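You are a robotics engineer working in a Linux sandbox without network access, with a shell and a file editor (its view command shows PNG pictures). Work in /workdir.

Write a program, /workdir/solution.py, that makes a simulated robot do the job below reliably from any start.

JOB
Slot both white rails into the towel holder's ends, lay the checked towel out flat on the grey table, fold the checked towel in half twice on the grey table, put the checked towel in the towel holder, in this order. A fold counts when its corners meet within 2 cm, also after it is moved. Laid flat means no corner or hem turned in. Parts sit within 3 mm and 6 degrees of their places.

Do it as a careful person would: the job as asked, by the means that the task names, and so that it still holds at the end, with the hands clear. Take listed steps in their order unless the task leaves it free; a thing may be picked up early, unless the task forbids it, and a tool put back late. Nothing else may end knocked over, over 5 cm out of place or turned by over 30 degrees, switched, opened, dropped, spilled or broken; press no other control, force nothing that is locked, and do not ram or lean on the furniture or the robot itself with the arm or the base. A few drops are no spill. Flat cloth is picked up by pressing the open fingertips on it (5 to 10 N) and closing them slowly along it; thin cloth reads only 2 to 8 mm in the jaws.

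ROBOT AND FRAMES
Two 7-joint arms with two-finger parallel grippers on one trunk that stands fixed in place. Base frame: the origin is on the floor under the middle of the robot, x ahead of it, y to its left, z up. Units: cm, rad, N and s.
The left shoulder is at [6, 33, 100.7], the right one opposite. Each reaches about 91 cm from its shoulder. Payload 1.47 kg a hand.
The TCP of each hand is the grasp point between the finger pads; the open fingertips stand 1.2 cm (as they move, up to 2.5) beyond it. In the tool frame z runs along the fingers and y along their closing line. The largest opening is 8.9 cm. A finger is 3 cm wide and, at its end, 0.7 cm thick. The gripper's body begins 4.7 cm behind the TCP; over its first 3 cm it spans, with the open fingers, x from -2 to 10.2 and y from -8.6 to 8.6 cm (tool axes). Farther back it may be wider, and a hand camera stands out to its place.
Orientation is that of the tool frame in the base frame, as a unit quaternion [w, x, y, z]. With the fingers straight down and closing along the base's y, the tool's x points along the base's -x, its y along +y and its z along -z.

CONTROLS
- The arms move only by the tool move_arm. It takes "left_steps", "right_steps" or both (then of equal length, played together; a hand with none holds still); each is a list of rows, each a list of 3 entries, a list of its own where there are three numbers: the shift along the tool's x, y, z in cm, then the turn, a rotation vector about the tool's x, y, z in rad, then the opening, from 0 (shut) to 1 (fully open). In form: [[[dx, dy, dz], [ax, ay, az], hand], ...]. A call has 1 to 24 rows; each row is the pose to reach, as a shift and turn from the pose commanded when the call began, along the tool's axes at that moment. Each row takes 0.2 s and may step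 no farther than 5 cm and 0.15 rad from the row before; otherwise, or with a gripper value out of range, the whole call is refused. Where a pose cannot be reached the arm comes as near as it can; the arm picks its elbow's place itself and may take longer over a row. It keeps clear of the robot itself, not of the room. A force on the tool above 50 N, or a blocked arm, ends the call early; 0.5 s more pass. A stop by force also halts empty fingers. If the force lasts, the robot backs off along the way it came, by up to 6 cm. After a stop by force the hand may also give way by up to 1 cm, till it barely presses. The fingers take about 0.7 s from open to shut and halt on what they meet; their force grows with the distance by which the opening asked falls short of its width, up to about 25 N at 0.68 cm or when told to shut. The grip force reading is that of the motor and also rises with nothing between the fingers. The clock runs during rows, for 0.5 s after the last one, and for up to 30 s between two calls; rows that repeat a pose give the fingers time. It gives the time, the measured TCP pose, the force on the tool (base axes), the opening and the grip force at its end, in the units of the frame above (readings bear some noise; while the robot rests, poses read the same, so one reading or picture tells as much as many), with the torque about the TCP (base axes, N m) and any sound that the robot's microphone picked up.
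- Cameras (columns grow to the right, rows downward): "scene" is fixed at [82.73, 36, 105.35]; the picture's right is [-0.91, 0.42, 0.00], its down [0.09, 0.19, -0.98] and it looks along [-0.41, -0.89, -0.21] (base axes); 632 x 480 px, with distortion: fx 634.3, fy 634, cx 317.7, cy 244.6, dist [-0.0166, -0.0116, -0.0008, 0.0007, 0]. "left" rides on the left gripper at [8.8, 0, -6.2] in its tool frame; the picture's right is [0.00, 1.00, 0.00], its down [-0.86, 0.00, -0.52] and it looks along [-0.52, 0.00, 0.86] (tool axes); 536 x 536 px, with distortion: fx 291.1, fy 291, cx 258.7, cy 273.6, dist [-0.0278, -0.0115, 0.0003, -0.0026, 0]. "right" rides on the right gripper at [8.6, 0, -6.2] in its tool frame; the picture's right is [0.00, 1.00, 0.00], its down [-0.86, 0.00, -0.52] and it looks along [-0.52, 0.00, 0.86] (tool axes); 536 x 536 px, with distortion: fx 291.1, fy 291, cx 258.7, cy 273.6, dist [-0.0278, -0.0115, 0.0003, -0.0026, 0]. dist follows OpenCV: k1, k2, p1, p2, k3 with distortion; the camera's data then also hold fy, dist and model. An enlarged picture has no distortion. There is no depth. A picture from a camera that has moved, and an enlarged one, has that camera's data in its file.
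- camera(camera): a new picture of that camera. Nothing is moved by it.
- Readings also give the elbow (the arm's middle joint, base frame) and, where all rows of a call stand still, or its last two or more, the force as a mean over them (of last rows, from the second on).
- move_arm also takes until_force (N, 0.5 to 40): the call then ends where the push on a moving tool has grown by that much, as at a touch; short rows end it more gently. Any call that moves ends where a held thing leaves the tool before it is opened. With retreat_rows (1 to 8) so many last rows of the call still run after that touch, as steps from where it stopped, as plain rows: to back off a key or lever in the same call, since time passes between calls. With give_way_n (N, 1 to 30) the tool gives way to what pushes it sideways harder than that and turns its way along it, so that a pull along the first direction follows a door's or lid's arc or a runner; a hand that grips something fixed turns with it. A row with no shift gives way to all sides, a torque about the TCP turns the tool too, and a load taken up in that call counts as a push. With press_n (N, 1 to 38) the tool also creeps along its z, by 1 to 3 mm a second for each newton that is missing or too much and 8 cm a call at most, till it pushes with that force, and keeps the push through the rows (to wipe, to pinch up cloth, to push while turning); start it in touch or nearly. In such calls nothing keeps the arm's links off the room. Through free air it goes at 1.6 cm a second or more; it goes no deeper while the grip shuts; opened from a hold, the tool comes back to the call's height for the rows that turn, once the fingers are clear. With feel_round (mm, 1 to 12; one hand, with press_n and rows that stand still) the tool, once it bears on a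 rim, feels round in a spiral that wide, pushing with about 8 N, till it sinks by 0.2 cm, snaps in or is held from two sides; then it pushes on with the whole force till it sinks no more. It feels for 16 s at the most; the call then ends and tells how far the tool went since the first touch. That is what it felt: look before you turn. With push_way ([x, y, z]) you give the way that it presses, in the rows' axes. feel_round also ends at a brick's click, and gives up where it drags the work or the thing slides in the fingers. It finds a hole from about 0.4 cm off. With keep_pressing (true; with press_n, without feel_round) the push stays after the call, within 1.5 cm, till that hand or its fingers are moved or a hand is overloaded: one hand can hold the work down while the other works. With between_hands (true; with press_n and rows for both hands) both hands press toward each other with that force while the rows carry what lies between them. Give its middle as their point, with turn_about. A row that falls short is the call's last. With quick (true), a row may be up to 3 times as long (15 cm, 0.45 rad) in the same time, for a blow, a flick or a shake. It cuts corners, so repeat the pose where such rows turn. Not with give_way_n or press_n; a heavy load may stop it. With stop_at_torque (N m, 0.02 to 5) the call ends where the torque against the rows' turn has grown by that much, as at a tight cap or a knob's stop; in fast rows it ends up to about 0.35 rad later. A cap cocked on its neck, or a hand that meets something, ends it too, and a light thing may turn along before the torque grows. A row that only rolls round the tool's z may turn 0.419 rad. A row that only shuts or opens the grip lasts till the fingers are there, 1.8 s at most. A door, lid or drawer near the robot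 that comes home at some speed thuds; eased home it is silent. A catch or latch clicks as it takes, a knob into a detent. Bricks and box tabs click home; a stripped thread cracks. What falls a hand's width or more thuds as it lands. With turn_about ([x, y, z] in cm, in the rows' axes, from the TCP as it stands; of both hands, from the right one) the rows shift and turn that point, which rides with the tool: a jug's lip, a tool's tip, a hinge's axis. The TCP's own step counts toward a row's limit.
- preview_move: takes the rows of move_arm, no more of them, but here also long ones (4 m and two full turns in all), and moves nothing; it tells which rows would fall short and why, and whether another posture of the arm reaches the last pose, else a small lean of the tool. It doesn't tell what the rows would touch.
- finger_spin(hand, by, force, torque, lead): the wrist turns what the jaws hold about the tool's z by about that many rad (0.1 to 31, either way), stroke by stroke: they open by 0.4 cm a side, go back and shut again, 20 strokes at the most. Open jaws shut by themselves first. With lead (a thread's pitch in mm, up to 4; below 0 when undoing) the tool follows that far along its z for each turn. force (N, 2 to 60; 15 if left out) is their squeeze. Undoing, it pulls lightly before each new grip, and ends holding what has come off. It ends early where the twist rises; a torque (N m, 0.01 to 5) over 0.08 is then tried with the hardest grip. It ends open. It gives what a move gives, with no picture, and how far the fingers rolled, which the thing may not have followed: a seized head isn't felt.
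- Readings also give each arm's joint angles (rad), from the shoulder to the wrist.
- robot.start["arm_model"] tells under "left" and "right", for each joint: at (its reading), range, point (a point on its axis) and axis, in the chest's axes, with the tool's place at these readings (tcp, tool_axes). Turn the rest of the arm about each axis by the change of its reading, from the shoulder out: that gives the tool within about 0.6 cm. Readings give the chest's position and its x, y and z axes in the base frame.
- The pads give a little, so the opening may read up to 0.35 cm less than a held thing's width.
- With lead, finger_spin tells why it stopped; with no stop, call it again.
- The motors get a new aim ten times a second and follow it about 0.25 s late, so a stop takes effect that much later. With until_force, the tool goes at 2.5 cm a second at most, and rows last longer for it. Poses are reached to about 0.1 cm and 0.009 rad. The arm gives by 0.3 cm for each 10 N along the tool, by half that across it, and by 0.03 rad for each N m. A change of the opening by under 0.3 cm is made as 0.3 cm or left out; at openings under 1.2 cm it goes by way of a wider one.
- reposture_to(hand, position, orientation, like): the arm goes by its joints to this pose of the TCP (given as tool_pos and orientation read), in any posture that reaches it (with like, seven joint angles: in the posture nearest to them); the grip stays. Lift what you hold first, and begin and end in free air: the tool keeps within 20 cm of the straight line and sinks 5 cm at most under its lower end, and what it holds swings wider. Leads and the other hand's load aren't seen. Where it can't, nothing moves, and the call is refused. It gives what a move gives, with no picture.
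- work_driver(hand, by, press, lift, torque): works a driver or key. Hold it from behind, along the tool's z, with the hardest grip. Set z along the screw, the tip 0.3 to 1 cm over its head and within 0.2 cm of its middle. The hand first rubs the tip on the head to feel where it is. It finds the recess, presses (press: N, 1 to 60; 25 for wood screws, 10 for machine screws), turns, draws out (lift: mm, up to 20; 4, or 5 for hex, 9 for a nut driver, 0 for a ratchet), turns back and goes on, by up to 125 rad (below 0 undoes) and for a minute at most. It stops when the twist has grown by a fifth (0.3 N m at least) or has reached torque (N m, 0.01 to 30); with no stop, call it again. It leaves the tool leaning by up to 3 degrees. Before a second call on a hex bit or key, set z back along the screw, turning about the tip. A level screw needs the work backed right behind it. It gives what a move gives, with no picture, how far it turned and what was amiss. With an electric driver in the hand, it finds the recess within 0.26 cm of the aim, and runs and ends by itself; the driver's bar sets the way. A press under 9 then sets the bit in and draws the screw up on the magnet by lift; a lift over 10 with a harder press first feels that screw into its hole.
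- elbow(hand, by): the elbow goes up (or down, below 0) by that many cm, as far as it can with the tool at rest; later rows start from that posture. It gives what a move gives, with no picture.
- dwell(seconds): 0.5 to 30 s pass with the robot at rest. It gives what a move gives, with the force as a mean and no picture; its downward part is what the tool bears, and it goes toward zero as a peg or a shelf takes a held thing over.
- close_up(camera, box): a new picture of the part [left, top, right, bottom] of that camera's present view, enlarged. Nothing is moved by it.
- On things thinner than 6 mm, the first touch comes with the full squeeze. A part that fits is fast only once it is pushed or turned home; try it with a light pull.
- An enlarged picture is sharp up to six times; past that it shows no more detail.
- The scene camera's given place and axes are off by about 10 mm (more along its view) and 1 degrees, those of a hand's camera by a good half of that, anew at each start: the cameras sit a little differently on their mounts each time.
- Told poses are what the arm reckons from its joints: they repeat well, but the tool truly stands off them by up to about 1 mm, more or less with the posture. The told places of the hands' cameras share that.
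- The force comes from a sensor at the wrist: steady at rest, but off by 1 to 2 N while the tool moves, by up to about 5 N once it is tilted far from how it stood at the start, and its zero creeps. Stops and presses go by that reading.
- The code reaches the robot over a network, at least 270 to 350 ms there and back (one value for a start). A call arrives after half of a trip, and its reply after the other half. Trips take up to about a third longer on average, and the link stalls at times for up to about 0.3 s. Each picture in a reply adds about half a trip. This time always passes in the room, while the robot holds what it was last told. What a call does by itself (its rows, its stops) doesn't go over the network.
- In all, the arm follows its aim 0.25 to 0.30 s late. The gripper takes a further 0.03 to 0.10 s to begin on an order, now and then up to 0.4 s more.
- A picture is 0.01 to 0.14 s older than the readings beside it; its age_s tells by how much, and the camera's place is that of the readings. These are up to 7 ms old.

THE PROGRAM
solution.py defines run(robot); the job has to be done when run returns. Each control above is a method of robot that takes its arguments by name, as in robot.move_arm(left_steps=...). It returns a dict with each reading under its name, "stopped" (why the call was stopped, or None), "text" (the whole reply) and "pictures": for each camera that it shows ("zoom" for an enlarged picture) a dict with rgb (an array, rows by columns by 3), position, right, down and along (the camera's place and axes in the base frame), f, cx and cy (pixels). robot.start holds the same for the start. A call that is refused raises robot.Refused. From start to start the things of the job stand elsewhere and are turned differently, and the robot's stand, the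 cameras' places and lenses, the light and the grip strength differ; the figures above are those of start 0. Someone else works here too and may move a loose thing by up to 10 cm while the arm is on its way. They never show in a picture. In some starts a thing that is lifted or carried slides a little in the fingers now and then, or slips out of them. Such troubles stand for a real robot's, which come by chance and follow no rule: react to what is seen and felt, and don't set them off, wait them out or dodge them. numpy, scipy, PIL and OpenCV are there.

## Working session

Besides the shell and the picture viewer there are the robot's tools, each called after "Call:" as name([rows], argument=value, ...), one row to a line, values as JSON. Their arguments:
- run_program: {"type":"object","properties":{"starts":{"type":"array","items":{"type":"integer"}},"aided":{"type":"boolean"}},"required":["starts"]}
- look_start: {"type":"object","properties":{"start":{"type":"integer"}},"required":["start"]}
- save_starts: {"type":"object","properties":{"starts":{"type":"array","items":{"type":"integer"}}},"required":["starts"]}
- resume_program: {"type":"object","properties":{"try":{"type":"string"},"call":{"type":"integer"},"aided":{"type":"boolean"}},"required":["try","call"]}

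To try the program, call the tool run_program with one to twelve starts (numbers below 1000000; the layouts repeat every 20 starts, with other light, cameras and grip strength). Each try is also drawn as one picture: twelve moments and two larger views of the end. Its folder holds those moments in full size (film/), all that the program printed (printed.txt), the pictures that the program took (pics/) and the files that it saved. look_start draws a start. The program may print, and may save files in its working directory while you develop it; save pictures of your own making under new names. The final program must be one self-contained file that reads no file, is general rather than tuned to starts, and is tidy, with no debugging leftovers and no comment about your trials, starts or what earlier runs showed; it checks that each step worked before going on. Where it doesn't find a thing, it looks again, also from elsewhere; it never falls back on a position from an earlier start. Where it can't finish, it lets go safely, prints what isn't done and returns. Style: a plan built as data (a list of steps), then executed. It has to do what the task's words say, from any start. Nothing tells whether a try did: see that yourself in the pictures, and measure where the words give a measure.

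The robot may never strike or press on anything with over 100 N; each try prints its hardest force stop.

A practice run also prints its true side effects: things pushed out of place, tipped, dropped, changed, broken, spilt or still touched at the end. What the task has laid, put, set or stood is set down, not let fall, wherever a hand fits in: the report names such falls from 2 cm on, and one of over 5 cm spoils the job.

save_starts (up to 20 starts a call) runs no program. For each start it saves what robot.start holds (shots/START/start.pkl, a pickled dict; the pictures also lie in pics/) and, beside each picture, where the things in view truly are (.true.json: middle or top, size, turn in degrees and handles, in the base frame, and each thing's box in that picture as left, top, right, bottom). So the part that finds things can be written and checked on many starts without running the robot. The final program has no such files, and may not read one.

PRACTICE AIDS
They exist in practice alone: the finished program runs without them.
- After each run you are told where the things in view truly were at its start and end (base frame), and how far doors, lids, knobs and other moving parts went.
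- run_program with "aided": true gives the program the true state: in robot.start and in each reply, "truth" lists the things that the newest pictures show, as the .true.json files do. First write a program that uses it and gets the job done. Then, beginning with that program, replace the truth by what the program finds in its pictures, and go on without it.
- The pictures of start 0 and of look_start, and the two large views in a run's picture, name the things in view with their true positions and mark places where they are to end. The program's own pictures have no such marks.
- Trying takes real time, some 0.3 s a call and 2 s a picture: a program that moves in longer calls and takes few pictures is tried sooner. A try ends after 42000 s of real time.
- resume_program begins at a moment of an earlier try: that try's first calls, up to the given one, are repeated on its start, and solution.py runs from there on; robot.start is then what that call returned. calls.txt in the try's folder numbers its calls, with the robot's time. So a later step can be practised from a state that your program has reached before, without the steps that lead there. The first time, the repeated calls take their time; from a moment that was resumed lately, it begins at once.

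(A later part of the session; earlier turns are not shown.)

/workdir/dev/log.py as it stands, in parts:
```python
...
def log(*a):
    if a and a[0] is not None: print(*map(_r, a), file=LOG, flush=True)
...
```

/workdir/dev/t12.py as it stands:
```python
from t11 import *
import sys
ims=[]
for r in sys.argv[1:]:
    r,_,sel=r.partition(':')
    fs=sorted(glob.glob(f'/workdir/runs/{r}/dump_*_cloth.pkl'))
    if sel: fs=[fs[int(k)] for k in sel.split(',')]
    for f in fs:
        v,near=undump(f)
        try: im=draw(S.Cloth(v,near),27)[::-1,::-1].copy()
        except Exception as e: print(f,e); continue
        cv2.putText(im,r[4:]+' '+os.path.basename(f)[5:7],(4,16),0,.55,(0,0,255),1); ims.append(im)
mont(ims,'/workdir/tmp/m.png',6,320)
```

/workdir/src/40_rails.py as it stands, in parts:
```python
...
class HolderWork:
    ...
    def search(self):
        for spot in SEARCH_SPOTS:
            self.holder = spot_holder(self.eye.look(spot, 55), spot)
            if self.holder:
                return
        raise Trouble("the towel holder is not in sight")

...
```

View /workdir/tmp/m.png

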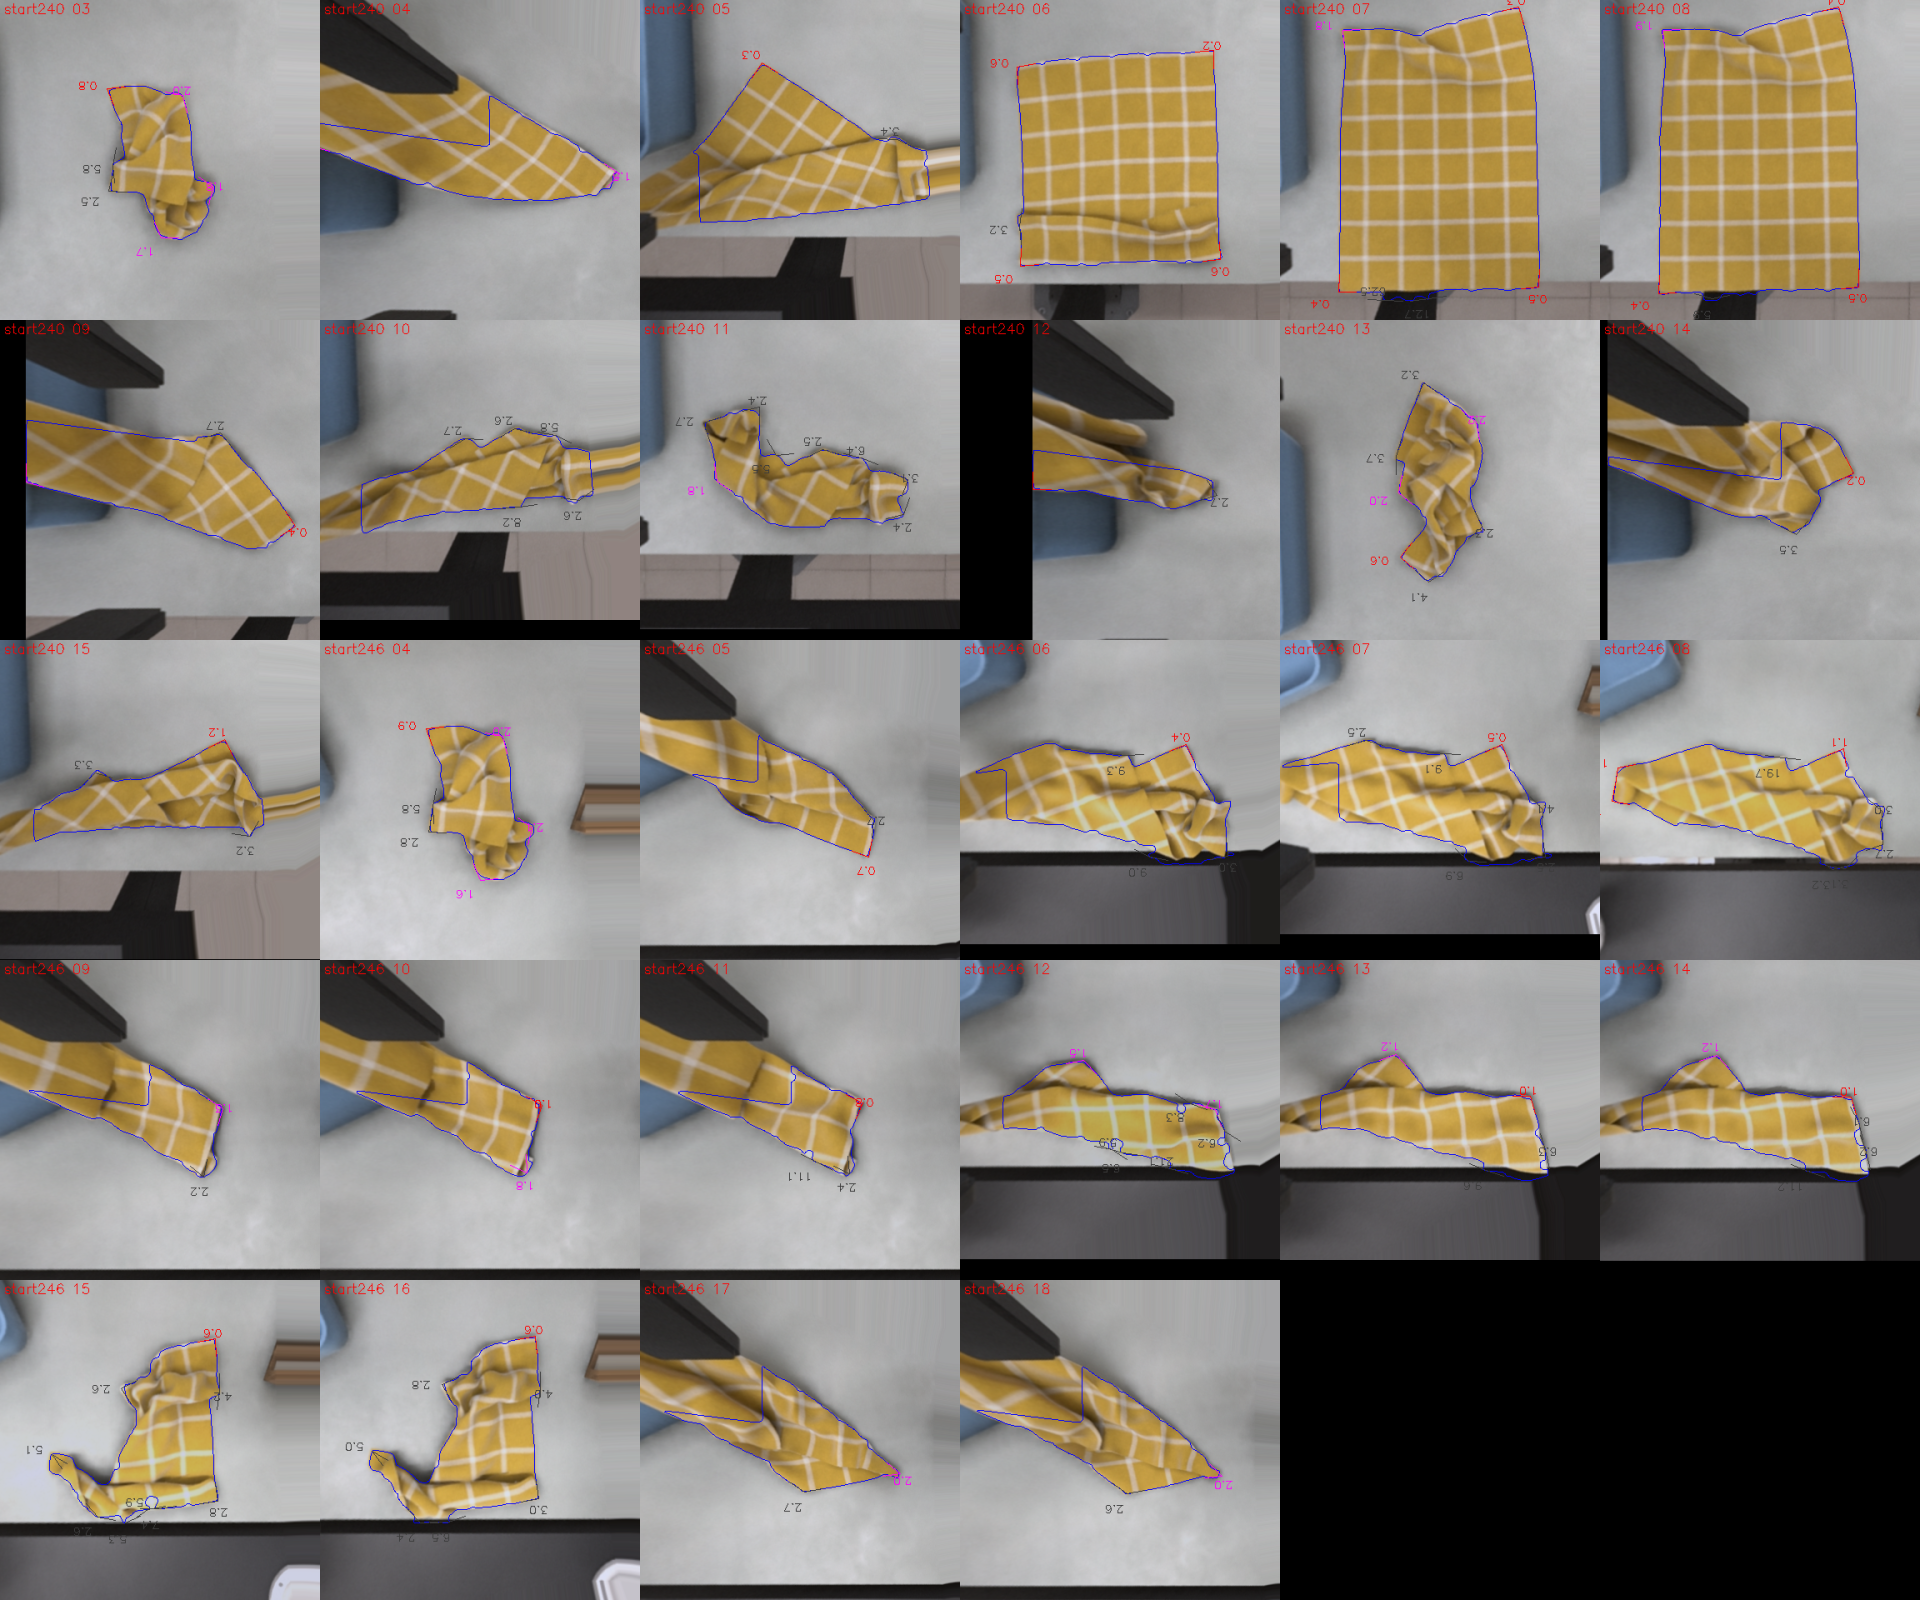

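```bash
cd /workdir && for s in 249 247; do echo == $s; sed -n '/take the towel by a corner/,/pinch its middle/p' runs/081_start$s/log.txt | grep -v -E "^spot|moved|REPOST|   ->|^grip|dragged" | cut -c1-170 ; done; cd dev && python3 t12.py 081_start249 081_start247 && echo ok
```

```text
== 249
STEP take the towel by a corner 130.7
cloth [ 47.14 -10.47] 293.31 [0.8, 1.6, 1.9, 1.9]
pinch [['left', array([56.4 , -4.74, 74.14]), 0.4, 6.8, array([ 0.01, -0.01])]]
STEP take the opposite corner 156.3
   TRUTH [[-10.8, -16.1, 0.6], [-5.4, -3.0, 0.1], [4.4, 13.1, 26.7], [11.8, 6.0, 0.2]] [48.1  1.5] 0.22 103.5 pairs [31.6 32.6 14.2 28.4 42.  19.4]
tail [ 40.87 -17.34] 0.91 32.59
pinch [['right', array([ 39.27, -13.03,  74.29]), 0.6, 6.8, array([0.01, 0.  ])]]
STEP take it by a hem 197.4
taut 51.31 [-0.5 -3.9 -0.2] [0.4 4.3 0. ]
   TRUTH [[-7.0, -20.1, 0.1], [-4.1, -10.2, 0.1], [-3.9, 23.1, 9.7], [15.0, 7.3, 0.2]] [34.8  -3.08] 0.43 86.5 pairs [35.1 34.7 10.3 26.4 44.4 25.9]
flaps [[array([ 5.9, 11.2]), 0.38], [array([ -8.1, -15.6]), 1.17], [array([-20.5, -14. ]), 2.42]]
pinch [['right', array([45.96,  2.45, 74.14]), 0.24, 6.0, array([0.01, 0.  ])]]
taut 29.83 [-0.3 -2.3 -0.3] [-0.2  2.3  0. ]
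STEP lay it down by that hem 246.8
STEP lay the towel flat 271.5
cloth [45.11 -8.39] 1210.81 [0.3, 0.4, 0.5, 2.9]
   TRUTH [[15.2, -18.1, 0.7], [15.7, 11.7, 0.2], [-13.9, 19.2, 0.3], [-17.1, -12.9, 0.4]] [46.17 -9.03] 0.77 76.6 pairs [32.7 30.5 29.8 32.3 47.3 41. ]
flat? [37.18 33.4  36.23 32.27] 2.08 [2.08, 0.5, 0.62, 0.05] [ 65.31   4.84  28.63  10.89  25.49 -22.36  61.39 -27.19]
hem? [ 61.56 -27.22] 0.54 0.15 26.85 32.93
relay [ 63.51 -10.73] -0.14 {'left': 4.4, 'right': 1.7} -7.19
pinch [['left', array([61.46,  1.76, 74.17]), 0.32, 6.7, array([ 0.01, -0.  ])], ['right', array([ 57.55, -24.9 ,  74.2 ]), 0.6, 6.2, array([ 0.01, -0.  ])]]
   TRUTH [[20.4, -17.1, 0.1], [21.3, 14.6, 0.1], [-20.9, 17.9, 0.2], [-20.9, -15.4, 0.1]] [43.47 -8.1 ] 0.89 76.4 pairs [41.3 42.3 31.7 33.3 54.1 51.8]
cloth [44.49 -7.19] 1464.12 [0.4, 0.4, 0.5, 0.8]
   TRUTH [[20.2, -16.8, 0.1], [22.4, 14.4, 0.1], [-21.3, 17.8, 0.2], [-21.3, -15.4, 0.1]] [43.9  -8.05] 0.91 75.7 pairs [41.5 43.8 31.4 33.3 54.1 52.9]
flat? [45.9  33.71 42.56 32.17] 1.17 [1.17, 0.52, 0.29, 0.02] [ 68.35   8.07  22.49  10.05  22.62 -23.66  65.18 -23.94]
far hem [66.54 -8.05] -0.08 27.83 [0.06, -0.01, -0.02, 0.18, 0.24, 0.54, 0.67]
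far hem [66.54 -8.05] -0.08 27.83 [0.06, -0.01, -0.02, 0.18, 0.24, 0.54, 0.67]
smooth 4.64 6.04
cloth [50.21 -7.31] 1523.16 [0.3, 0.3, 0.3, 1.2]
   TRUTH [[20.4, -17.4, 0.1], [23.9, 13.5, 0.1], [-21.3, 18.6, 0.2], [-23.0, -14.6, 0.1]] [49.7  -7.77] 0.96 75.6 pairs [43.5 45.5 31.1 33.2 55.1 54.7]
flat? [46.75 33.49 44.75 32.71] 1.03 [1.03, 0.34, 0.37, 0.06] [ 74.96   7.38  28.34  10.76  26.62 -22.69  71.31 -25.13]
far hem [73.37 -8.88] -0.1 28.07 [0.05, -0.3, -0.69, -0.7, -0.58, -0.17, 0.19]
smooth 2.45 -0.84
cloth [54.4  -7.77] 1523.31 [0.2, 0.3, 0.3, 1.3]
   TRUTH [[20.5, -17.4, 0.1], [24.0, 13.4, 0.1], [-21.4, 18.6, 0.2], [-23.2, -14.5, 0.1]] [53.98 -8.28] 0.97 75.6 pairs [43.8 45.7 31.  33.1 55.2 54.8]
flat? [46.84 33.55 44.74 32.6 ] 1.08 [1.08, 0.4, 0.39, 0.12] [ 79.25   6.8   32.55  10.38  30.76 -23.13  75.44 -25.58]
far hem [77.75 -9.37] -0.11 28.12 [-0.07, -0.54, -1.0, -1.03, -0.74, -0.3, 0.08]
smooth 2.46 -5.24
cloth [58.77 -7.87] 1527.33 [0.2, 0.3, 0.4, 1.4]
   TRUTH [[20.5, -17.8, 0.1], [24.2, 13.0, 0.1], [-21.2, 18.9, 0.2], [-23.4, -14.2, 0.1]] [58.42 -8.43] 0.96 75.6 pairs [44.  45.8 31.  33.2 55.5 54.8]
flat? [46.85 33.6  44.73 32.71] 1.08 [1.08, 0.42, 0.43, 0.05] [ 83.83   6.41  37.16  10.6   34.91 -22.92  79.54 -26.02]
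hem? [ 80.41 -26.04] 0.21 0.46 26.55 32.61
hem? [83.07  6.48] 1.4 0.35 6.6 32.69
TROUBLE Trouble("the towel's far hem does not lie open")
STEP take the towel by a corner 439.6
cloth [58.75 -7.92] 1523.76 [0.2, 0.3, 0.3, 1.4]
pinch [['left', array([38.85,  6.82, 74.11]), 0.36, 8.3, array([ 0.01, -0.01])]]
STEP take the opposite corner 463.9
   TRUTH [[-9.4, -23.3, 0.2], [-0.3, -0.6, 1.4], [4.0, 11.6, 26.5], [5.6, 12.3, 0.1]] [48.77  3.  ] 0.32 103.5 pairs [38.6 28.2 24.5 26.5 45.7 14.2]
tail [ 39.36 -20.99] 1.49 36.55
pinch [['right', array([ 41.01, -16.17,  74.2 ]), 0.44, 7.2, array([ 0.01, -0.  ])]]
STEP take it by a hem 504.0
taut 52.0 [ 0.  -2.3 -0.4] [-0.1  2.  -0.1]
   TRUTH [[-9.8, -19.6, 0.1], [6.9, -11.4, 0.1], [-4.4, 23.7, 9.5], [7.3, 7.4, 0.1]] [35.7  -3.77] 0.4 86.4 pairs [32.  38.1 18.6 22.2 44.6 18.8]
flaps [[array([0.6, 9.9]), 1.14], [array([  1. , -10.5]), 2.37], [array([-16.1, -17.3]), 3.12], [array([-20. , -12.9]), 3.7]]
pinch [['right', array([40.71,  1.8 , 74.16]), 0.32, 8.4, array([-0.  ,  0.01])]]
taut 27.84 [ 0.  -2.6 -0.5] [-0.1  2.5 -0.2]
STEP lay it down by that hem 553.4
STEP lay the towel flat 579.5
cloth [41.96 -9.09] 1018.59 [0.3, 0.5, 1.9, 1.9]
   TRUTH [[16.7, -14.8, 0.1], [12.1, 7.9, 1.6], [-12.9, 17.4, 0.1], [-16.0, -10.5, 1.3]] [43.48 -8.9 ] 0.64 78.5 pairs [33.  26.8 23.2 28.1 43.7 33.6]
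flat? [37.25 29.31 37.24 25.36] 2.03 [1.59, 1.86, 0.26, 0.52] [ 61.62   1.18  24.97   7.89  22.99 -21.35  60.12 -24.13]
hem? [ 60.14 -23.86] 0.53 0.92 28.5 27.12
TROUBLE Trouble("the towel's far hem does not lie open")
STEP take the towel by a corner 597.5
cloth [41.78 -9.09] 1022.59 [0.3, 0.6, 2.0, 2.1]
pinch [['left', array([ 25.  , -18.27,  74.27]), 0.48, 7.0, array([ 0.01, -0.01])]]
STEP take the opposite corner 623.8
   TRUTH [[-2.5, 2.7, 0.1], [-2.6, -13.1, 1.7], [2.3, 2.2, 1.5], [2.9, 8.3, 26.0]] [47.23  2.42] 0.22 103.4 pairs [27.  16.1 15.9 25.3  5.  32.8]
tail [ 42.15 -12.01] 1.5 27.19
pinch [['right', array([42.48, -7.77, 74.15]), 0.24, 8.1, array([0.01, 0.01])]]
STEP take it by a hem 661.7
taut 47.66 [ 0.  -6.  -0.3] [ 0.4  6.3 -0.2]
   TRUTH [[6.9, -8.4, 0.3], [-6.5, -14.6, 2.3], [6.5, 3.6, 0.1], [-6.8, 19.4, 9.4]] [34.92 -3.55] 0.33 86.4 pairs [32.3 22.5 14.9 22.6 12.1 34.6]
flaps [[array([ -5.1, -12.4]), 1.19], [array([-23.1,  -4.5]), 1.56], [array([-1.4, -4.7]), 2.03], [array([-2.6,  7.2]), 2.16], [array([-13.5, -13.6]), 2.83]]
pinch [['right', array([37.87,  3.18, 74.28]), 0.52, 5.8, array([0.  , 0.01])]]
taut 21.54 [-0.9 -7.4 -0.6] [ 0.7  7.7 -0.1]
STEP lay it down by that hem 713.9
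== 247
STEP take the towel by a corner 135.3
cloth [ 62.33 -10.27] 290.16 [0.7, 1.5, 1.6, 2.1]
pinch [['left', array([71.3 , -4.71, 74.28]), 0.53, 7.1, array([ 0.07, -0.19])]]
STEP take the opposite corner 167.6
   TRUTH [[-17.3, -18.1, 1.0], [2.7, -4.9, 1.2], [4.2, 12.8, 26.8], [10.4, 10.1, 0.2]] [60.2   2.07] 0.26 103.7 pairs [39.5 31.2 24.  27.4 45.6 16.9]
tail [ 42.57 -14.87] 1.1 35.69
pinch [['right', array([ 44.78, -10.18,  74.18]), 0.0, 6.2, array([0.01, 0.  ])]]
   TRUTH [[-17.8, -17.6, 1.2], [2.9, -5.1, 0.6], [4.5, 12.7, 26.8], [10.5, 10.0, 0.2]] [60.05  2.2 ] 0.27 103.7 pairs [39.6 31.7 24.2 27.4 45.5 17. ]
tail [ 41.93 -14.52] 1.15 35.83
pinch [['right', array([ 46.41, -12.01,  74.25]), 0.44, 6.8, array([ 0., -0.])]]
STEP take it by a hem 229.2
taut 51.87 [-0.8 -2.5  0.5] [ 0.4  2.8 -0.2]
   TRUTH [[-9.5, -18.1, 0.1], [1.8, -10.6, 0.2], [-4.4, 24.1, 9.8], [12.0, 4.5, 0.2]] [47.28 -3.93] 0.42 86.7 pairs [31.2 36.5 13.6 27.3 43.6 18.2]
flaps [[array([3.6, 7.6]), 0.35], [array([-5.6, -8.4]), 0.81], [array([-22.8, -16.6]), 1.9], [array([-16.5, -16. ]), 3.29], [array([-23.5,   2. ]), 6.82]]
pinch [['right', array([55.51,  3.07, 74.19]), 0.23, 6.4, array([0.  , 0.01])]]
taut 24.77 [-0.6 -1.4  0.3] [ 0.4  1.8 -0.3]
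STEP lay it down by that hem 275.5
STEP lay the towel flat 300.3
cloth [46.98 -8.52] 1077.33 [0.3, 0.4, 0.9, 2.6]
   TRUTH [[9.8, -19.2, 0.1], [11.6, 14.0, 0.2], [-9.1, 15.2, 0.3], [-12.1, -10.0, 0.2]] [52.65 -6.85] 0.66 77.1 pairs [23.8 20.7 33.2 25.4 39.3 33.7]
flat? [33.44 32.95 32.63 31.91] 1.35 [1.35, 0.79, 0.23, 0.4] [ 32.44   9.37  29.29 -23.93  62.18 -25.85  64.23   6.72]
hem? [ 62.1  -25.98] 0.31 0.1 26.55 32.96
relay [63.26 -9.42] -0.07 {'left': 1.7, 'right': 1.7} -9.82
pinch [['left', array([60.36,  5.57, 74.1 ]), 0.23, 6.4, array([ 0.  , -0.01])], ['right', array([ 58.39, -23.95,  74.14]), 0.0, 7.9, array([ 0., -0.])]]
remedy failed Missed('a pinch caught too little cloth or too much')
cloth [48.05 -8.75] 1052.42 [0.3, 0.4, 0.4, 2.9]
   TRUTH [[8.8, -19.0, 0.1], [11.5, 14.0, 0.2], [-8.7, 15.0, 0.3], [-11.6, -10.0, 0.2]] [53.6  -6.95] 0.65 77.1 pairs [22.3 20.2 33.1 25.2 38.3 33.2]
flat? [33.65 32.57 32.99 30.3 ] 1.25 [0.75, 0.79, 0.54, 0.22] [ 34.77   9.26  30.09 -24.06  62.59 -26.18  64.97   6.73]
hem? [64.9   6.77] 0.34 0.1 26.7 33.17
relay [63.81 -9.79] -0.07 {'left': 1.7, 'right': 1.7} -9.21
pinch [['left', array([60.84,  5.19, 74.09]), 0.32, 6.8, array([ 0.01, -0.01])], ['right', array([ 58.77, -24.19,  74.15]), 0.23, 6.3, array([0.  , 0.01])]]
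   TRUTH [[18.7, -16.4, 0.9], [20.3, 12.7, 0.1], [-19.4, 18.3, -4.4], [-19.6, -14.5, -6.4]] [51.25 -5.88] 0.79 76.5 pairs [38.9 40.4 29.2 32.9 51.8 48.7]
cloth [51.57 -6.16] 1323.76 [0.7, 0.8, 1.1, 1.3]
   TRUTH [[19.7, -16.2, 1.1], [21.5, 12.6, 0.1], [-20.4, 18.2, -4.5], [-20.8, -14.6, -6.4]] [52.3  -5.85] 0.82 76.5 pairs [41.2 42.5 28.8 32.8 53.1 50.7]
flat? [40.1  33.57 39.15 32.97] 1.45 [0.56, 0.39, 0.69, 1.41] [ 72.54   8.56  32.6   12.12  31.21 -21.42  70.25 -24.34]
far hem [71.92 -8.26] -0.08 28.53 [-0.92, -1.15, -0.9, -0.76, -0.66, -0.62, -0.58]
cloth [50.16 -6.12] 1234.72 [0.4, 0.5, 0.9, 2.3]
   TRUTH [[17.9, -17.8, 0.4], [19.6, 13.0, 0.1], [-18.7, 18.6, -8.7], [-19.0, -13.8, -11.2]] [50.75 -5.75] 0.78 75.9 pairs [38.9 39.7 30.9 32.4 52.4 48.3]
flat? [37.34 33.58 36.51 32.97] 0.86 [0.5, 0.31, 0.26, 0.63] [ 68.94   8.77  31.74  12.14  31.92 -21.44  68.32 -24.19]
far hem [69.16 -7.76] -0.02 27.96 [-0.08, -0.87, -0.77, -0.83, -0.88, -0.76, -0.44]
smooth 10.69 15.42
cloth [60.52 -6.17] 1544.07 [0.3, 0.5, 0.5, 0.5]
   TRUTH [[22.5, -17.8, 0.1], [24.0, 13.2, 0.1], [-22.2, 18.8, 0.1], [-24.4, -14.4, 0.7]] [61.17 -6.25] 0.98 75.8 pairs [47.  46.5 31.  33.3 57.8 55.7]
flat? [45.28 33.39 47.05 33.16] 0.85 [0.49, 0.36, 0.46, 0.85] [ 83.94   8.52  38.84  12.55  36.29 -20.74  83.17 -24.63]
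far hem [84.11 -8.11] -0.03 28.0 [-0.24, -0.75, -0.69, -0.93, -0.95, -0.78, -0.51]
smooth 1.92 0.48
cloth [64.47 -6.33] 1544.24 [0.3, 0.4, 0.5, 0.5]
   TRUTH [[22.5, -17.8, 0.2], [24.0, 13.1, 0.1], [-22.2, 18.9, 0.1], [-24.5, -14.3, 0.7]] [65.15 -6.42] 0.98 75.8 pairs [47.1 46.6 30.9 33.3 57.8 55.7]
flat? [45.26 33.47 47.05 33.09] 0.91 [0.44, 0.37, 0.43, 0.81] [ 87.92   8.25  42.86  12.5   40.21 -20.87  87.1  -24.82]
hem? [ 87.87 -24.08] 0.48 0.3 26.7 33.22
relay [87.38 -7.48] -0.0 {'left': 1.7, 'right': 1.7} 10.94
remedy failed Missed('the hem was out of reach')
cloth [56.18 -5.93] 1151.13 [0.3, 0.4, 0.4, 0.6]
   TRUTH [[16.3, -18.3, 0.1], [17.7, 14.9, 0.5], [-17.0, 18.3, 0.1], [-16.9, -14.8, 0.6]] [56.23 -5.97] 0.74 78.1 pairs [33.4 34.9 33.2 33.1 49.5 45.6]
flat? [35.54 32.75 34.49 32.93] 1.2 [0.3, 0.74, 0.27, 1.2] [ 74.22   8.    39.    12.78  38.65 -19.97  72.78 -24.9 ]
hem? [ 72.57 -24.09] 0.43 0.14 26.85 33.03
relay [73.63 -7.53] -0.06 {'left': 1.7, 'right': 1.7} -1.29
pinch [['left', array([70.47,  7.43, 74.07]), 0.23, 6.5, array([ 0.01, -0.  ])], ['right', array([ 68.84, -22.2 ,  74.1 ]), 0.21, 7.4, array([ 0.01, -0.  ])]]
   TRUTH [[16.8, -18.3, 1.6], [20.0, 14.8, 0.1], [-18.1, 18.2, -6.5], [-18.6, -14.6, -8.1]] [50.82 -6.37] 0.8 75.9 pairs [36.9 38.8 33.3 32.8 51.1 49.2]
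cloth [51.98 -6.66] 1350.71 [0.4, 0.6, 0.7, 1.0]
   TRUTH [[18.3, -18.4, 0.6], [21.2, 14.7, 0.6], [-19.7, 18.3, -6.5], [-20.0, -14.5, -8.2]] [52.15 -6.47] 0.84 75.1 pairs [39.5 41.7 33.2 32.8 53.3 51.3]
flat? [41.2  33.59 39.9  32.66] 0.99 [0.09, 0.95, 0.63, 0.59] [ 73.18   8.06  32.13  11.54  31.51 -22.05  71.33 -24.55]
far hem [72.31 -8.22] -0.06 27.97 [0.01, -0.16, 0.02, -0.11, 0.01, -0.12, -0.06]
far hem [72.31 -8.22] -0.06 27.97 [0.01, -0.16, 0.02, -0.11, 0.01, -0.12, -0.06]
smooth 7.3 12.25
cloth [60.31 -7.37] 1582.35 [0.3, 0.4, 0.5, 0.7]
   TRUTH [[22.0, -18.2, 0.5], [24.9, 14.8, 0.6], [-22.6, 18.3, 0.1], [-24.2, -14.9, 0.7]] [60.53 -7.4 ] 1.0 75.0 pairs [46.3 47.6 33.1 33.2 57.6 57.4]
flat? [47.42 33.43 47.36 32.9 ] 0.56 [0.16, 0.37, 0.41, 0.56] [ 84.97   7.41  37.68  10.91  35.76 -22.46  83.02 -25.43]
STEP pinch its middle 633.8
ok
```

View /workdir/tmp/m.png

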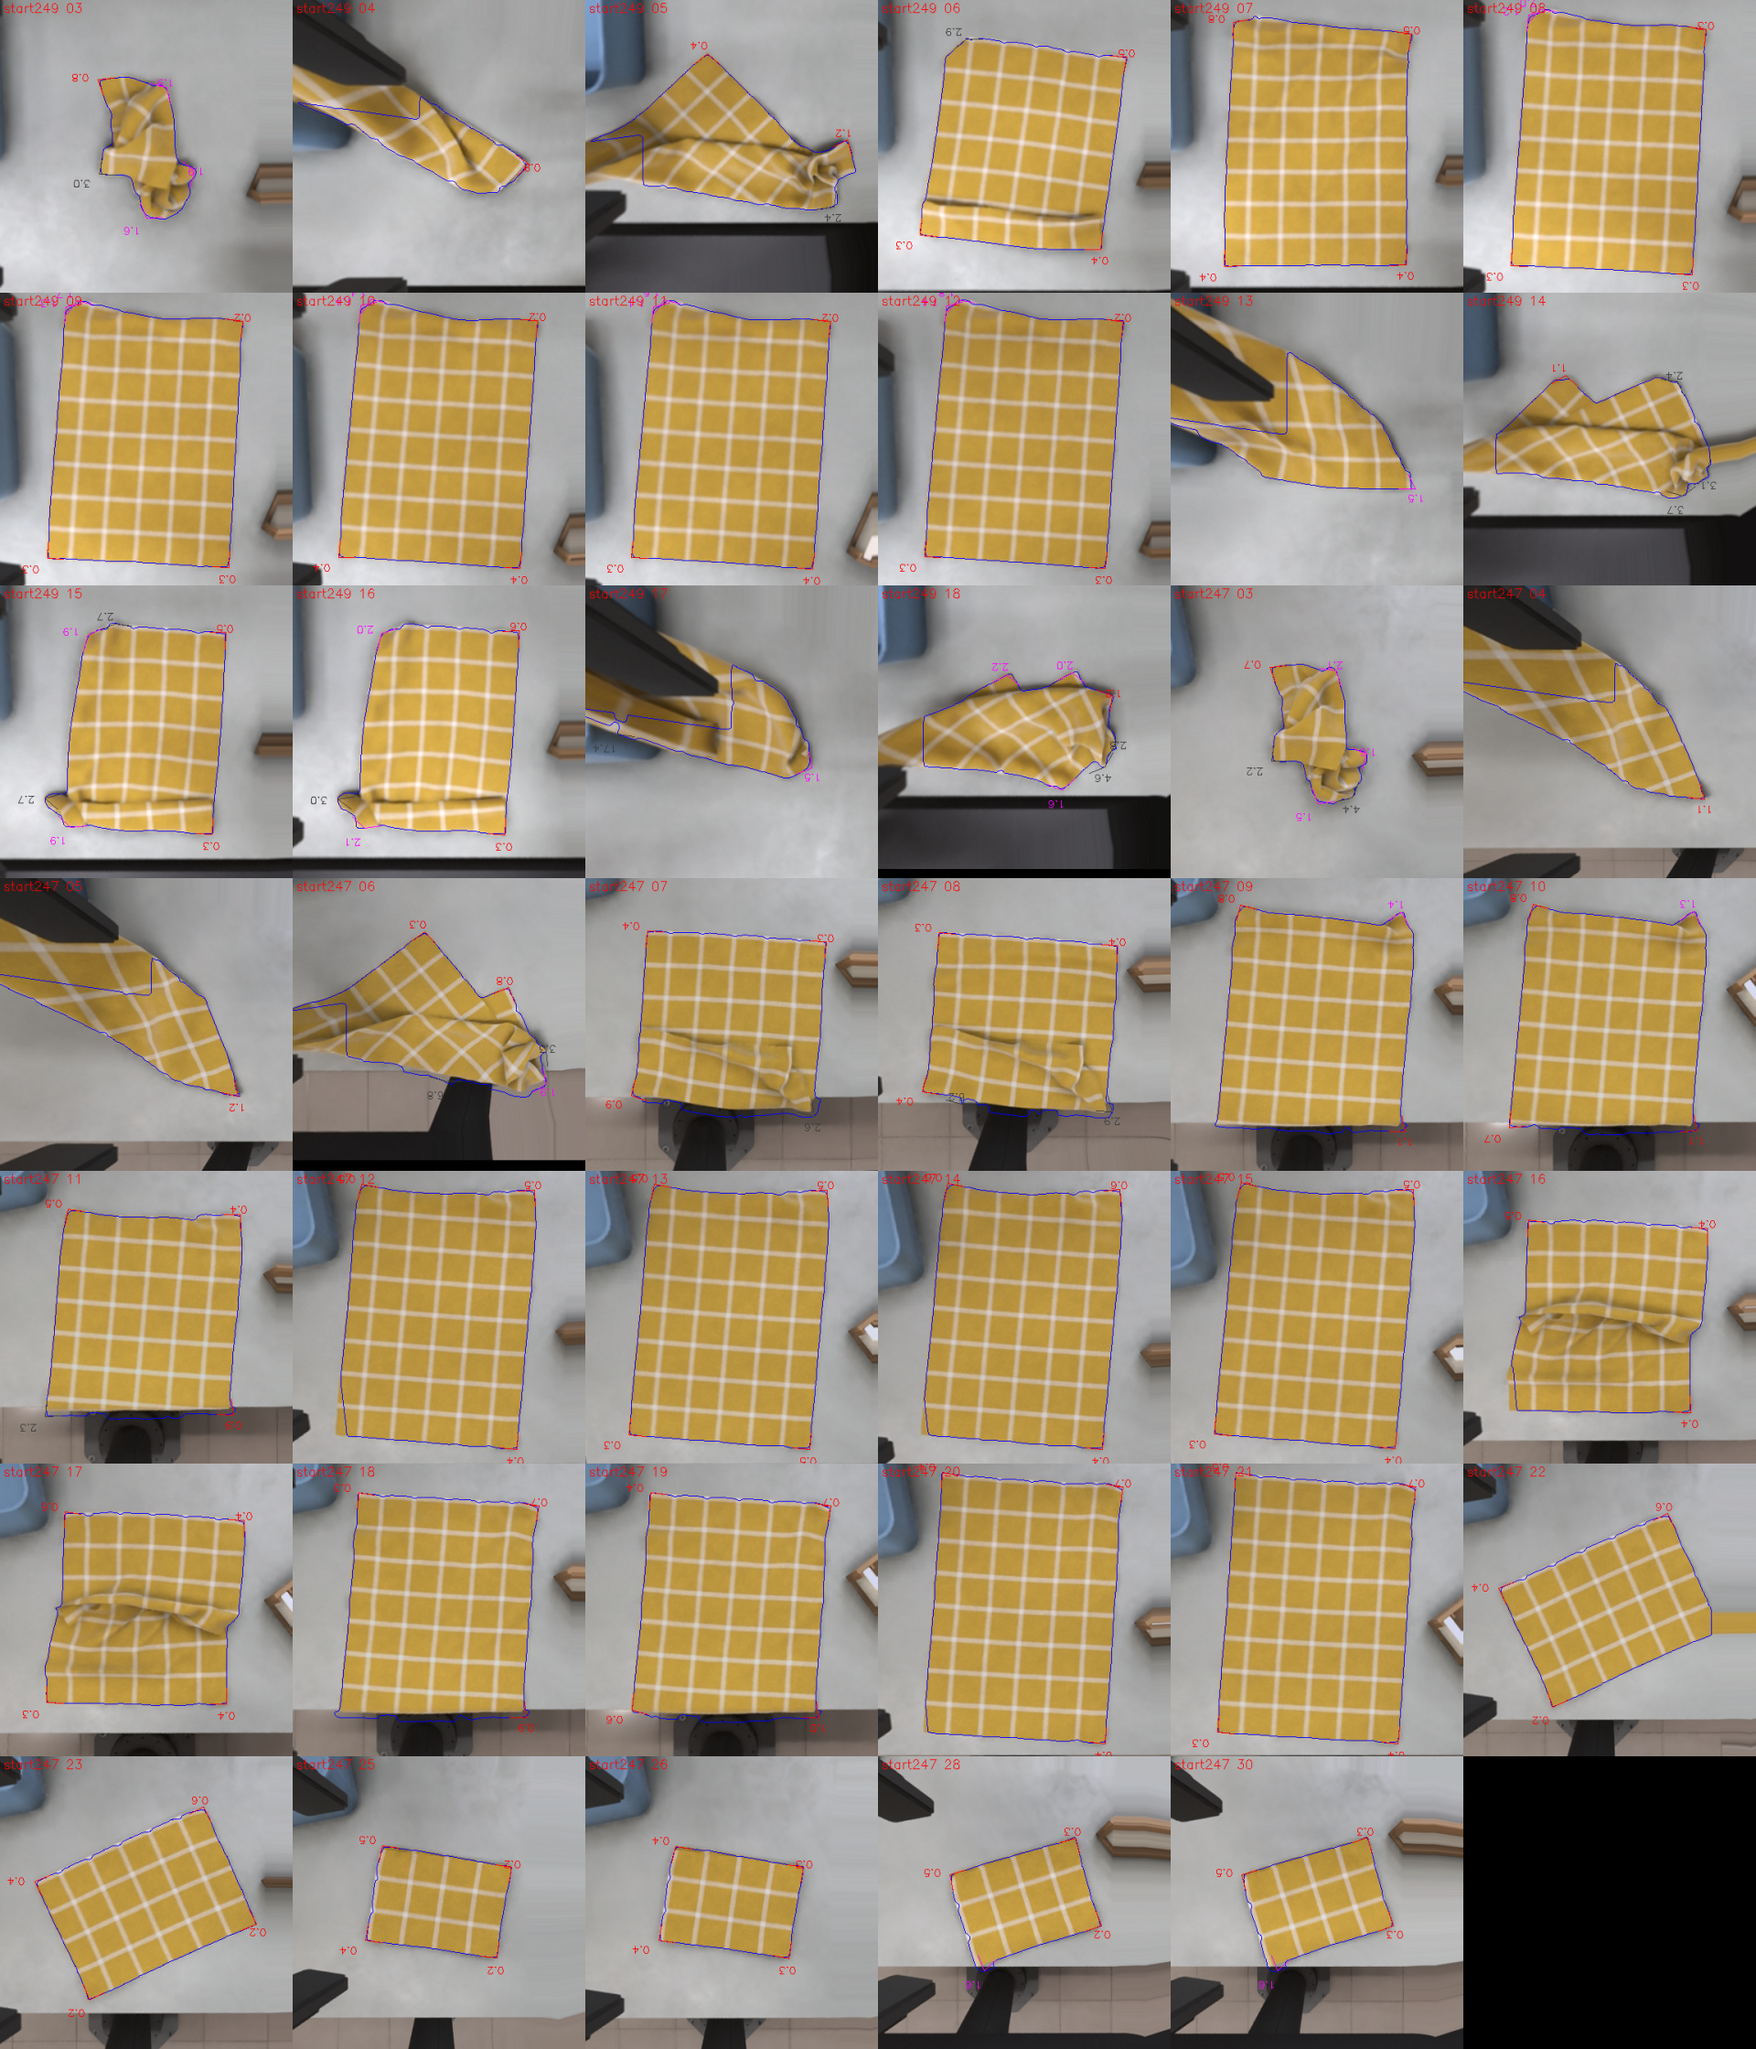

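```bash
cd /workdir && cat > dev/fl.py <<'EOF'
"""lay-flat sequences"""
import sys,glob,re,ast,numpy as np
for d in sorted(sum([glob.glob(f'/workdir/runs/{a}*') for a in sys.argv[1:]],[])):
    L=open(d+'/log.txt').read().splitlines(); on=False; out=[]
    for i,l in enumerate(L):
        if l.startswith('STEP'):
            if on: out.append('=> '+l[5:20]+' '+l.split()[-1]); print(d[-12:],' '.join(out)); out=[]
            on='lay the towel flat' in l
            if on: out.append(l.split()[-1])
        if not on: continue
        if l.startswith('flat?'):
            t=L[i-1]; n=[np.array(x.split(),float) for x in re.findall(r'\[([-\d\. ]+)\]',l)]
            s=''
            if 'TRUTH' in t:
                p=np.array(re.search(r'pairs \[([^\]]*)\]',t).group(1).split(),float); o=re.search(r'\] ([\d.]+) ([\d.]+) pairs',t).groups()
                s='o%s z%.1f w%.0f/%.0f'%(o[0],float(o[1])-74,p[2],p[3])
            out.append('[%.0f/%.0f %s]'%(n[0][0],n[0][2],s))
        elif l.startswith('relay'): out.append('RELAY')
        elif l.startswith('pinch'): out.append('('+','.join(re.findall(r'\]\)?,? (\d\.\d+)',l))+')')
        elif l.startswith('smooth'): out.append('sm')
        elif l.startswith('dragged') and not L[i-1].startswith('smooth'): out.append('BACK')
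        elif l.startswith('remedy failed'): out.append('!'+l[14:21])
    if out: print(d[-12:],' '.join(out))
EOF
python3 dev/fl.py 078 081
```

```text
078_start220 556.8 [29/34 o0.66 z4.2 w33/28] RELAY (0.39,0.24) [45/45 o0.96 z1.7 w32/33] sm [46/46 o0.98 z1.7 w32/33] sm [46/46 o0.98 z1.7 w32/33] sm [46/46 o0.97 z1.7 w32/33] RELAY BACK [35/34 o0.73 z3.1 w33/33] RELAY (0.36,0.24) [46/46 o0.96 z1.7 w32/33] sm [47/46 o0.98 z1.8 w32/33] => pinch its middl 838.8
078_start221 266.9 [35/34 o0.74 z3.0 w33/33] RELAY (0.0,0.0) [35/33 o0.72 z2.2 w33/33] RELAY (0.38,0.24) [46/46 o0.98 z1.3 w33/34] sm [47/47 o1.0 z0.9 w33/33] => pinch its middl 402.2
078_start223 272.9 [36/37 o0.77 z2.7 w33/32] RELAY (0.48,0.36) [46/45 o0.96 z2.3 w32/33] sm [46/46 o0.97 z1.7 w32/33] => pinch its middl 368.1
078_start227 299.7 [34/33 o0.68 z3.6 w33/29] RELAY (0.3,0.42) [40/39 o0.84 z1.8 w32/33] sm [47/46 o0.98 z1.7 w32/33] => pinch its middl 400.3
078_start228 298.1 [29/34 o0.6 z5.5 w33/26] RELAY (0.23,0.23) [45/38 o0.88 z1.9 w33/33] sm [48/47 o1.0 z0.7 w33/33] => pinch its middl 397.4
078_start229 265.2 [37/36 o0.77 z2.9 w31/33] RELAY (0.23,0.23) [46/45 o0.96 z1.7 w31/33] sm [46/46 o0.97 z1.7 w30/33] sm [46/46 o0.97 z1.7 w31/33] sm [46/46 o0.97 z1.7 w30/33] RELAY (0.23,0.23) [45/43 o0.93 z1.7 w31/34] sm [47/44 o0.95 z1.8 w30/34] sm [47/43 o0.95 z1.8 w31/34] sm [47/43 o0.94 z1.6 w30/33]
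078_start230 264.3 [35/35 o0.74 z2.5 w32/31] RELAY (0.31,0.28) [48/47 o0.98 z1.1 w33/33] => pinch its middl 333.1
078_start231 268.9 [32/34 o0.63 z3.8 w33/32] RELAY (0.53,0.25) [38/41 o0.85 z2.7 w32/32] sm [46/46 o0.97 z2.4 w32/33] sm [46/46 o0.97 z1.7 w32/33] sm [46/46 o0.98 z1.7 w32/33] RELAY BACK [33/33 o0.67 z3.3 w33/33] RELAY (0.2,0.25) [40/42 o0.88 z2.0 w32/33] sm [47/47 o1.0 z1.7 w33/33] => pinch its middl 556.5
078_start233 374.5 [33/33 o0.64 z2.6 w33/32] RELAY (0.32,0.32) [43/42 o0.88 z3.2 w33/34] sm [47/46 o0.97 z1.1 w33/34] sm [48/47 o1.0 z0.8 w33/33] => pinch its middl 500.6
078_start235 409.6 [33/36 o0.62 z4.3 w27/32] RELAY (0.43,0.24) [47/46 o0.98 z1.1 w33/33] sm [47/47 o1.0 z0.9 w33/33] => pinch its middl 513.2
078_start238 267.4 [36/42 o0.81 z3.4 w33/30] RELAY (0.45,0.36) [46/45 o0.96 z1.9 w32/33] sm [46/46 o0.97 z1.7 w32/33] sm [46/46 o0.97 z1.7 w32/33] sm [46/46 o0.97 z1.7 w32/33] RELAY BACK [43/43 o0.91 z2.0 w33/33] RELAY (0.48,0.39) [46/45 o0.97 z1.7 w32/33] sm [46/46 o0.97 z1.7 w32/33] sm [46/46 o0.97 z1.7 w32/33] sm [46/46 o0.97 z1.7 w32/33] RELAY BACK [41/40 o0.86 z1.8 w33/33] RELAY (0.17,0.39) [45/45 o0.95 z1.7 w30/33] sm [46/47 o0.97 z1.8 w30/33] sm [46/47 o0.97 z1.7 w30/33] sm
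078_start239 273.4 [37/38 o0.78 z3.4 w30/26] RELAY (0.68,0.0) [37/38 o0.77 z3.4 w29/26] RELAY (0.68,0.0) [36/38 o0.76 z3.4 w30/26] RELAY (0.6,0.43) [45/45 o0.94 z2.2 w28/33] sm [45/46 o0.95 z1.7 w28/33] sm [46/46 o0.96 z1.6 w27/33] sm [46/46 o0.96 z1.6 w28/33]
081_start240 271.2 [34/35 o0.73 z3.0 w33/32] RELAY (0.47,0.21) !Slipped [44/47 o0.92 z3.4 w30/33] => take the towel  361.6
081_start242 274.0 [34/36 o0.73 z2.9 w33/31] RELAY (0.46,0.3) [45/46 o0.96 z1.7 w32/33] BACK [42/44 o0.91 z2.9 w33/33] sm [47/47 o1.0 z0.9 w33/33] => pinch its middl 413.5
081_start242 516.1 [34/29 o0.47 z2.7 w33/33] => take the towel  528.8
081_start243 269.7 [37/38 o0.79 z3.5 w33/32] RELAY (0.25,0.19) [47/45 o0.96 z2.2 w33/33] sm [47/47 o1.0 z0.7 w33/33] => pinch its middl 370.1
081_start244 309.9 [37/38 o0.79 z3.2 w33/30] RELAY (0.31,0.48) [46/45 o0.96 z1.9 w32/33] BACK [43/43 o0.91 z3.1 w33/33] sm [48/48 o1.0 z1.0 w33/33] => pinch its middl 447.1
081_start245 296.9 [34/33 o0.71 z3.4 w32/34] RELAY (0.22,0.37) [45/41 o0.92 z1.9 w32/34] BACK [41/39 o0.85 z0.8 w33/34] sm [48/47 o1.0 z0.7 w33/34] => pinch its middl 426.6
081_start245 569.4 [34/30 o0.49 z2.2 w33/34] => take the towel  583.3
081_start246 513.0 [34/19 o0.29 z4.9 w10/24] => take the towel  531.9
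081_start247 300.3 [33/33 o0.66 z3.1 w33/25] RELAY (0.23,0.0) !Missed( [34/33 o0.65 z3.1 w33/25] RELAY (0.32,0.23) [40/39 o0.82 z2.5 w29/33] BACK [37/37 o0.78 z1.9 w31/32] sm [45/47 o0.98 z1.8 w31/33] sm [45/47 o0.98 z1.8 w31/33] RELAY BACK !Missed( [36/34 o0.74 z4.1 w33/33] RELAY (0.23,0.21) [41/40 o0.84 z1.1 w33/33] sm [47/47 o1.0 z1.0 w33/33] => pinch its middl 633.8
081_start249 271.5 [37/36 o0.77 z2.6 w30/32] RELAY (0.32,0.6) [46/43 o0.91 z1.7 w31/33] sm [47/45 o0.96 z1.6 w31/33] sm [47/45 o0.97 z1.6 w31/33] sm [47/45 o0.96 z1.6 w31/33] => take the towel  439.6
081_start249 579.5 [37/37 o0.64 z4.5 w23/28] => take the towel  597.5
081_start250 285.4 [36/40 o0.79 z3.4 w33/30] RELAY (0.28,0.44) [47/44 o0.96 z1.7 w33/33] BACK [46/47 o0.95 z1.9 w33/33] sm [47/47 o1.0 z0.7 w33/33] => pinch its middl 418.9
081_start253 279.3 [34/33 o0.61 z3.4 w33/31] RELAY (0.39,0.31) [41/42 o0.88 z1.9 w34/33] sm [48/47 o1.0 z0.8 w34/33] => pinch its middl 388.1
```

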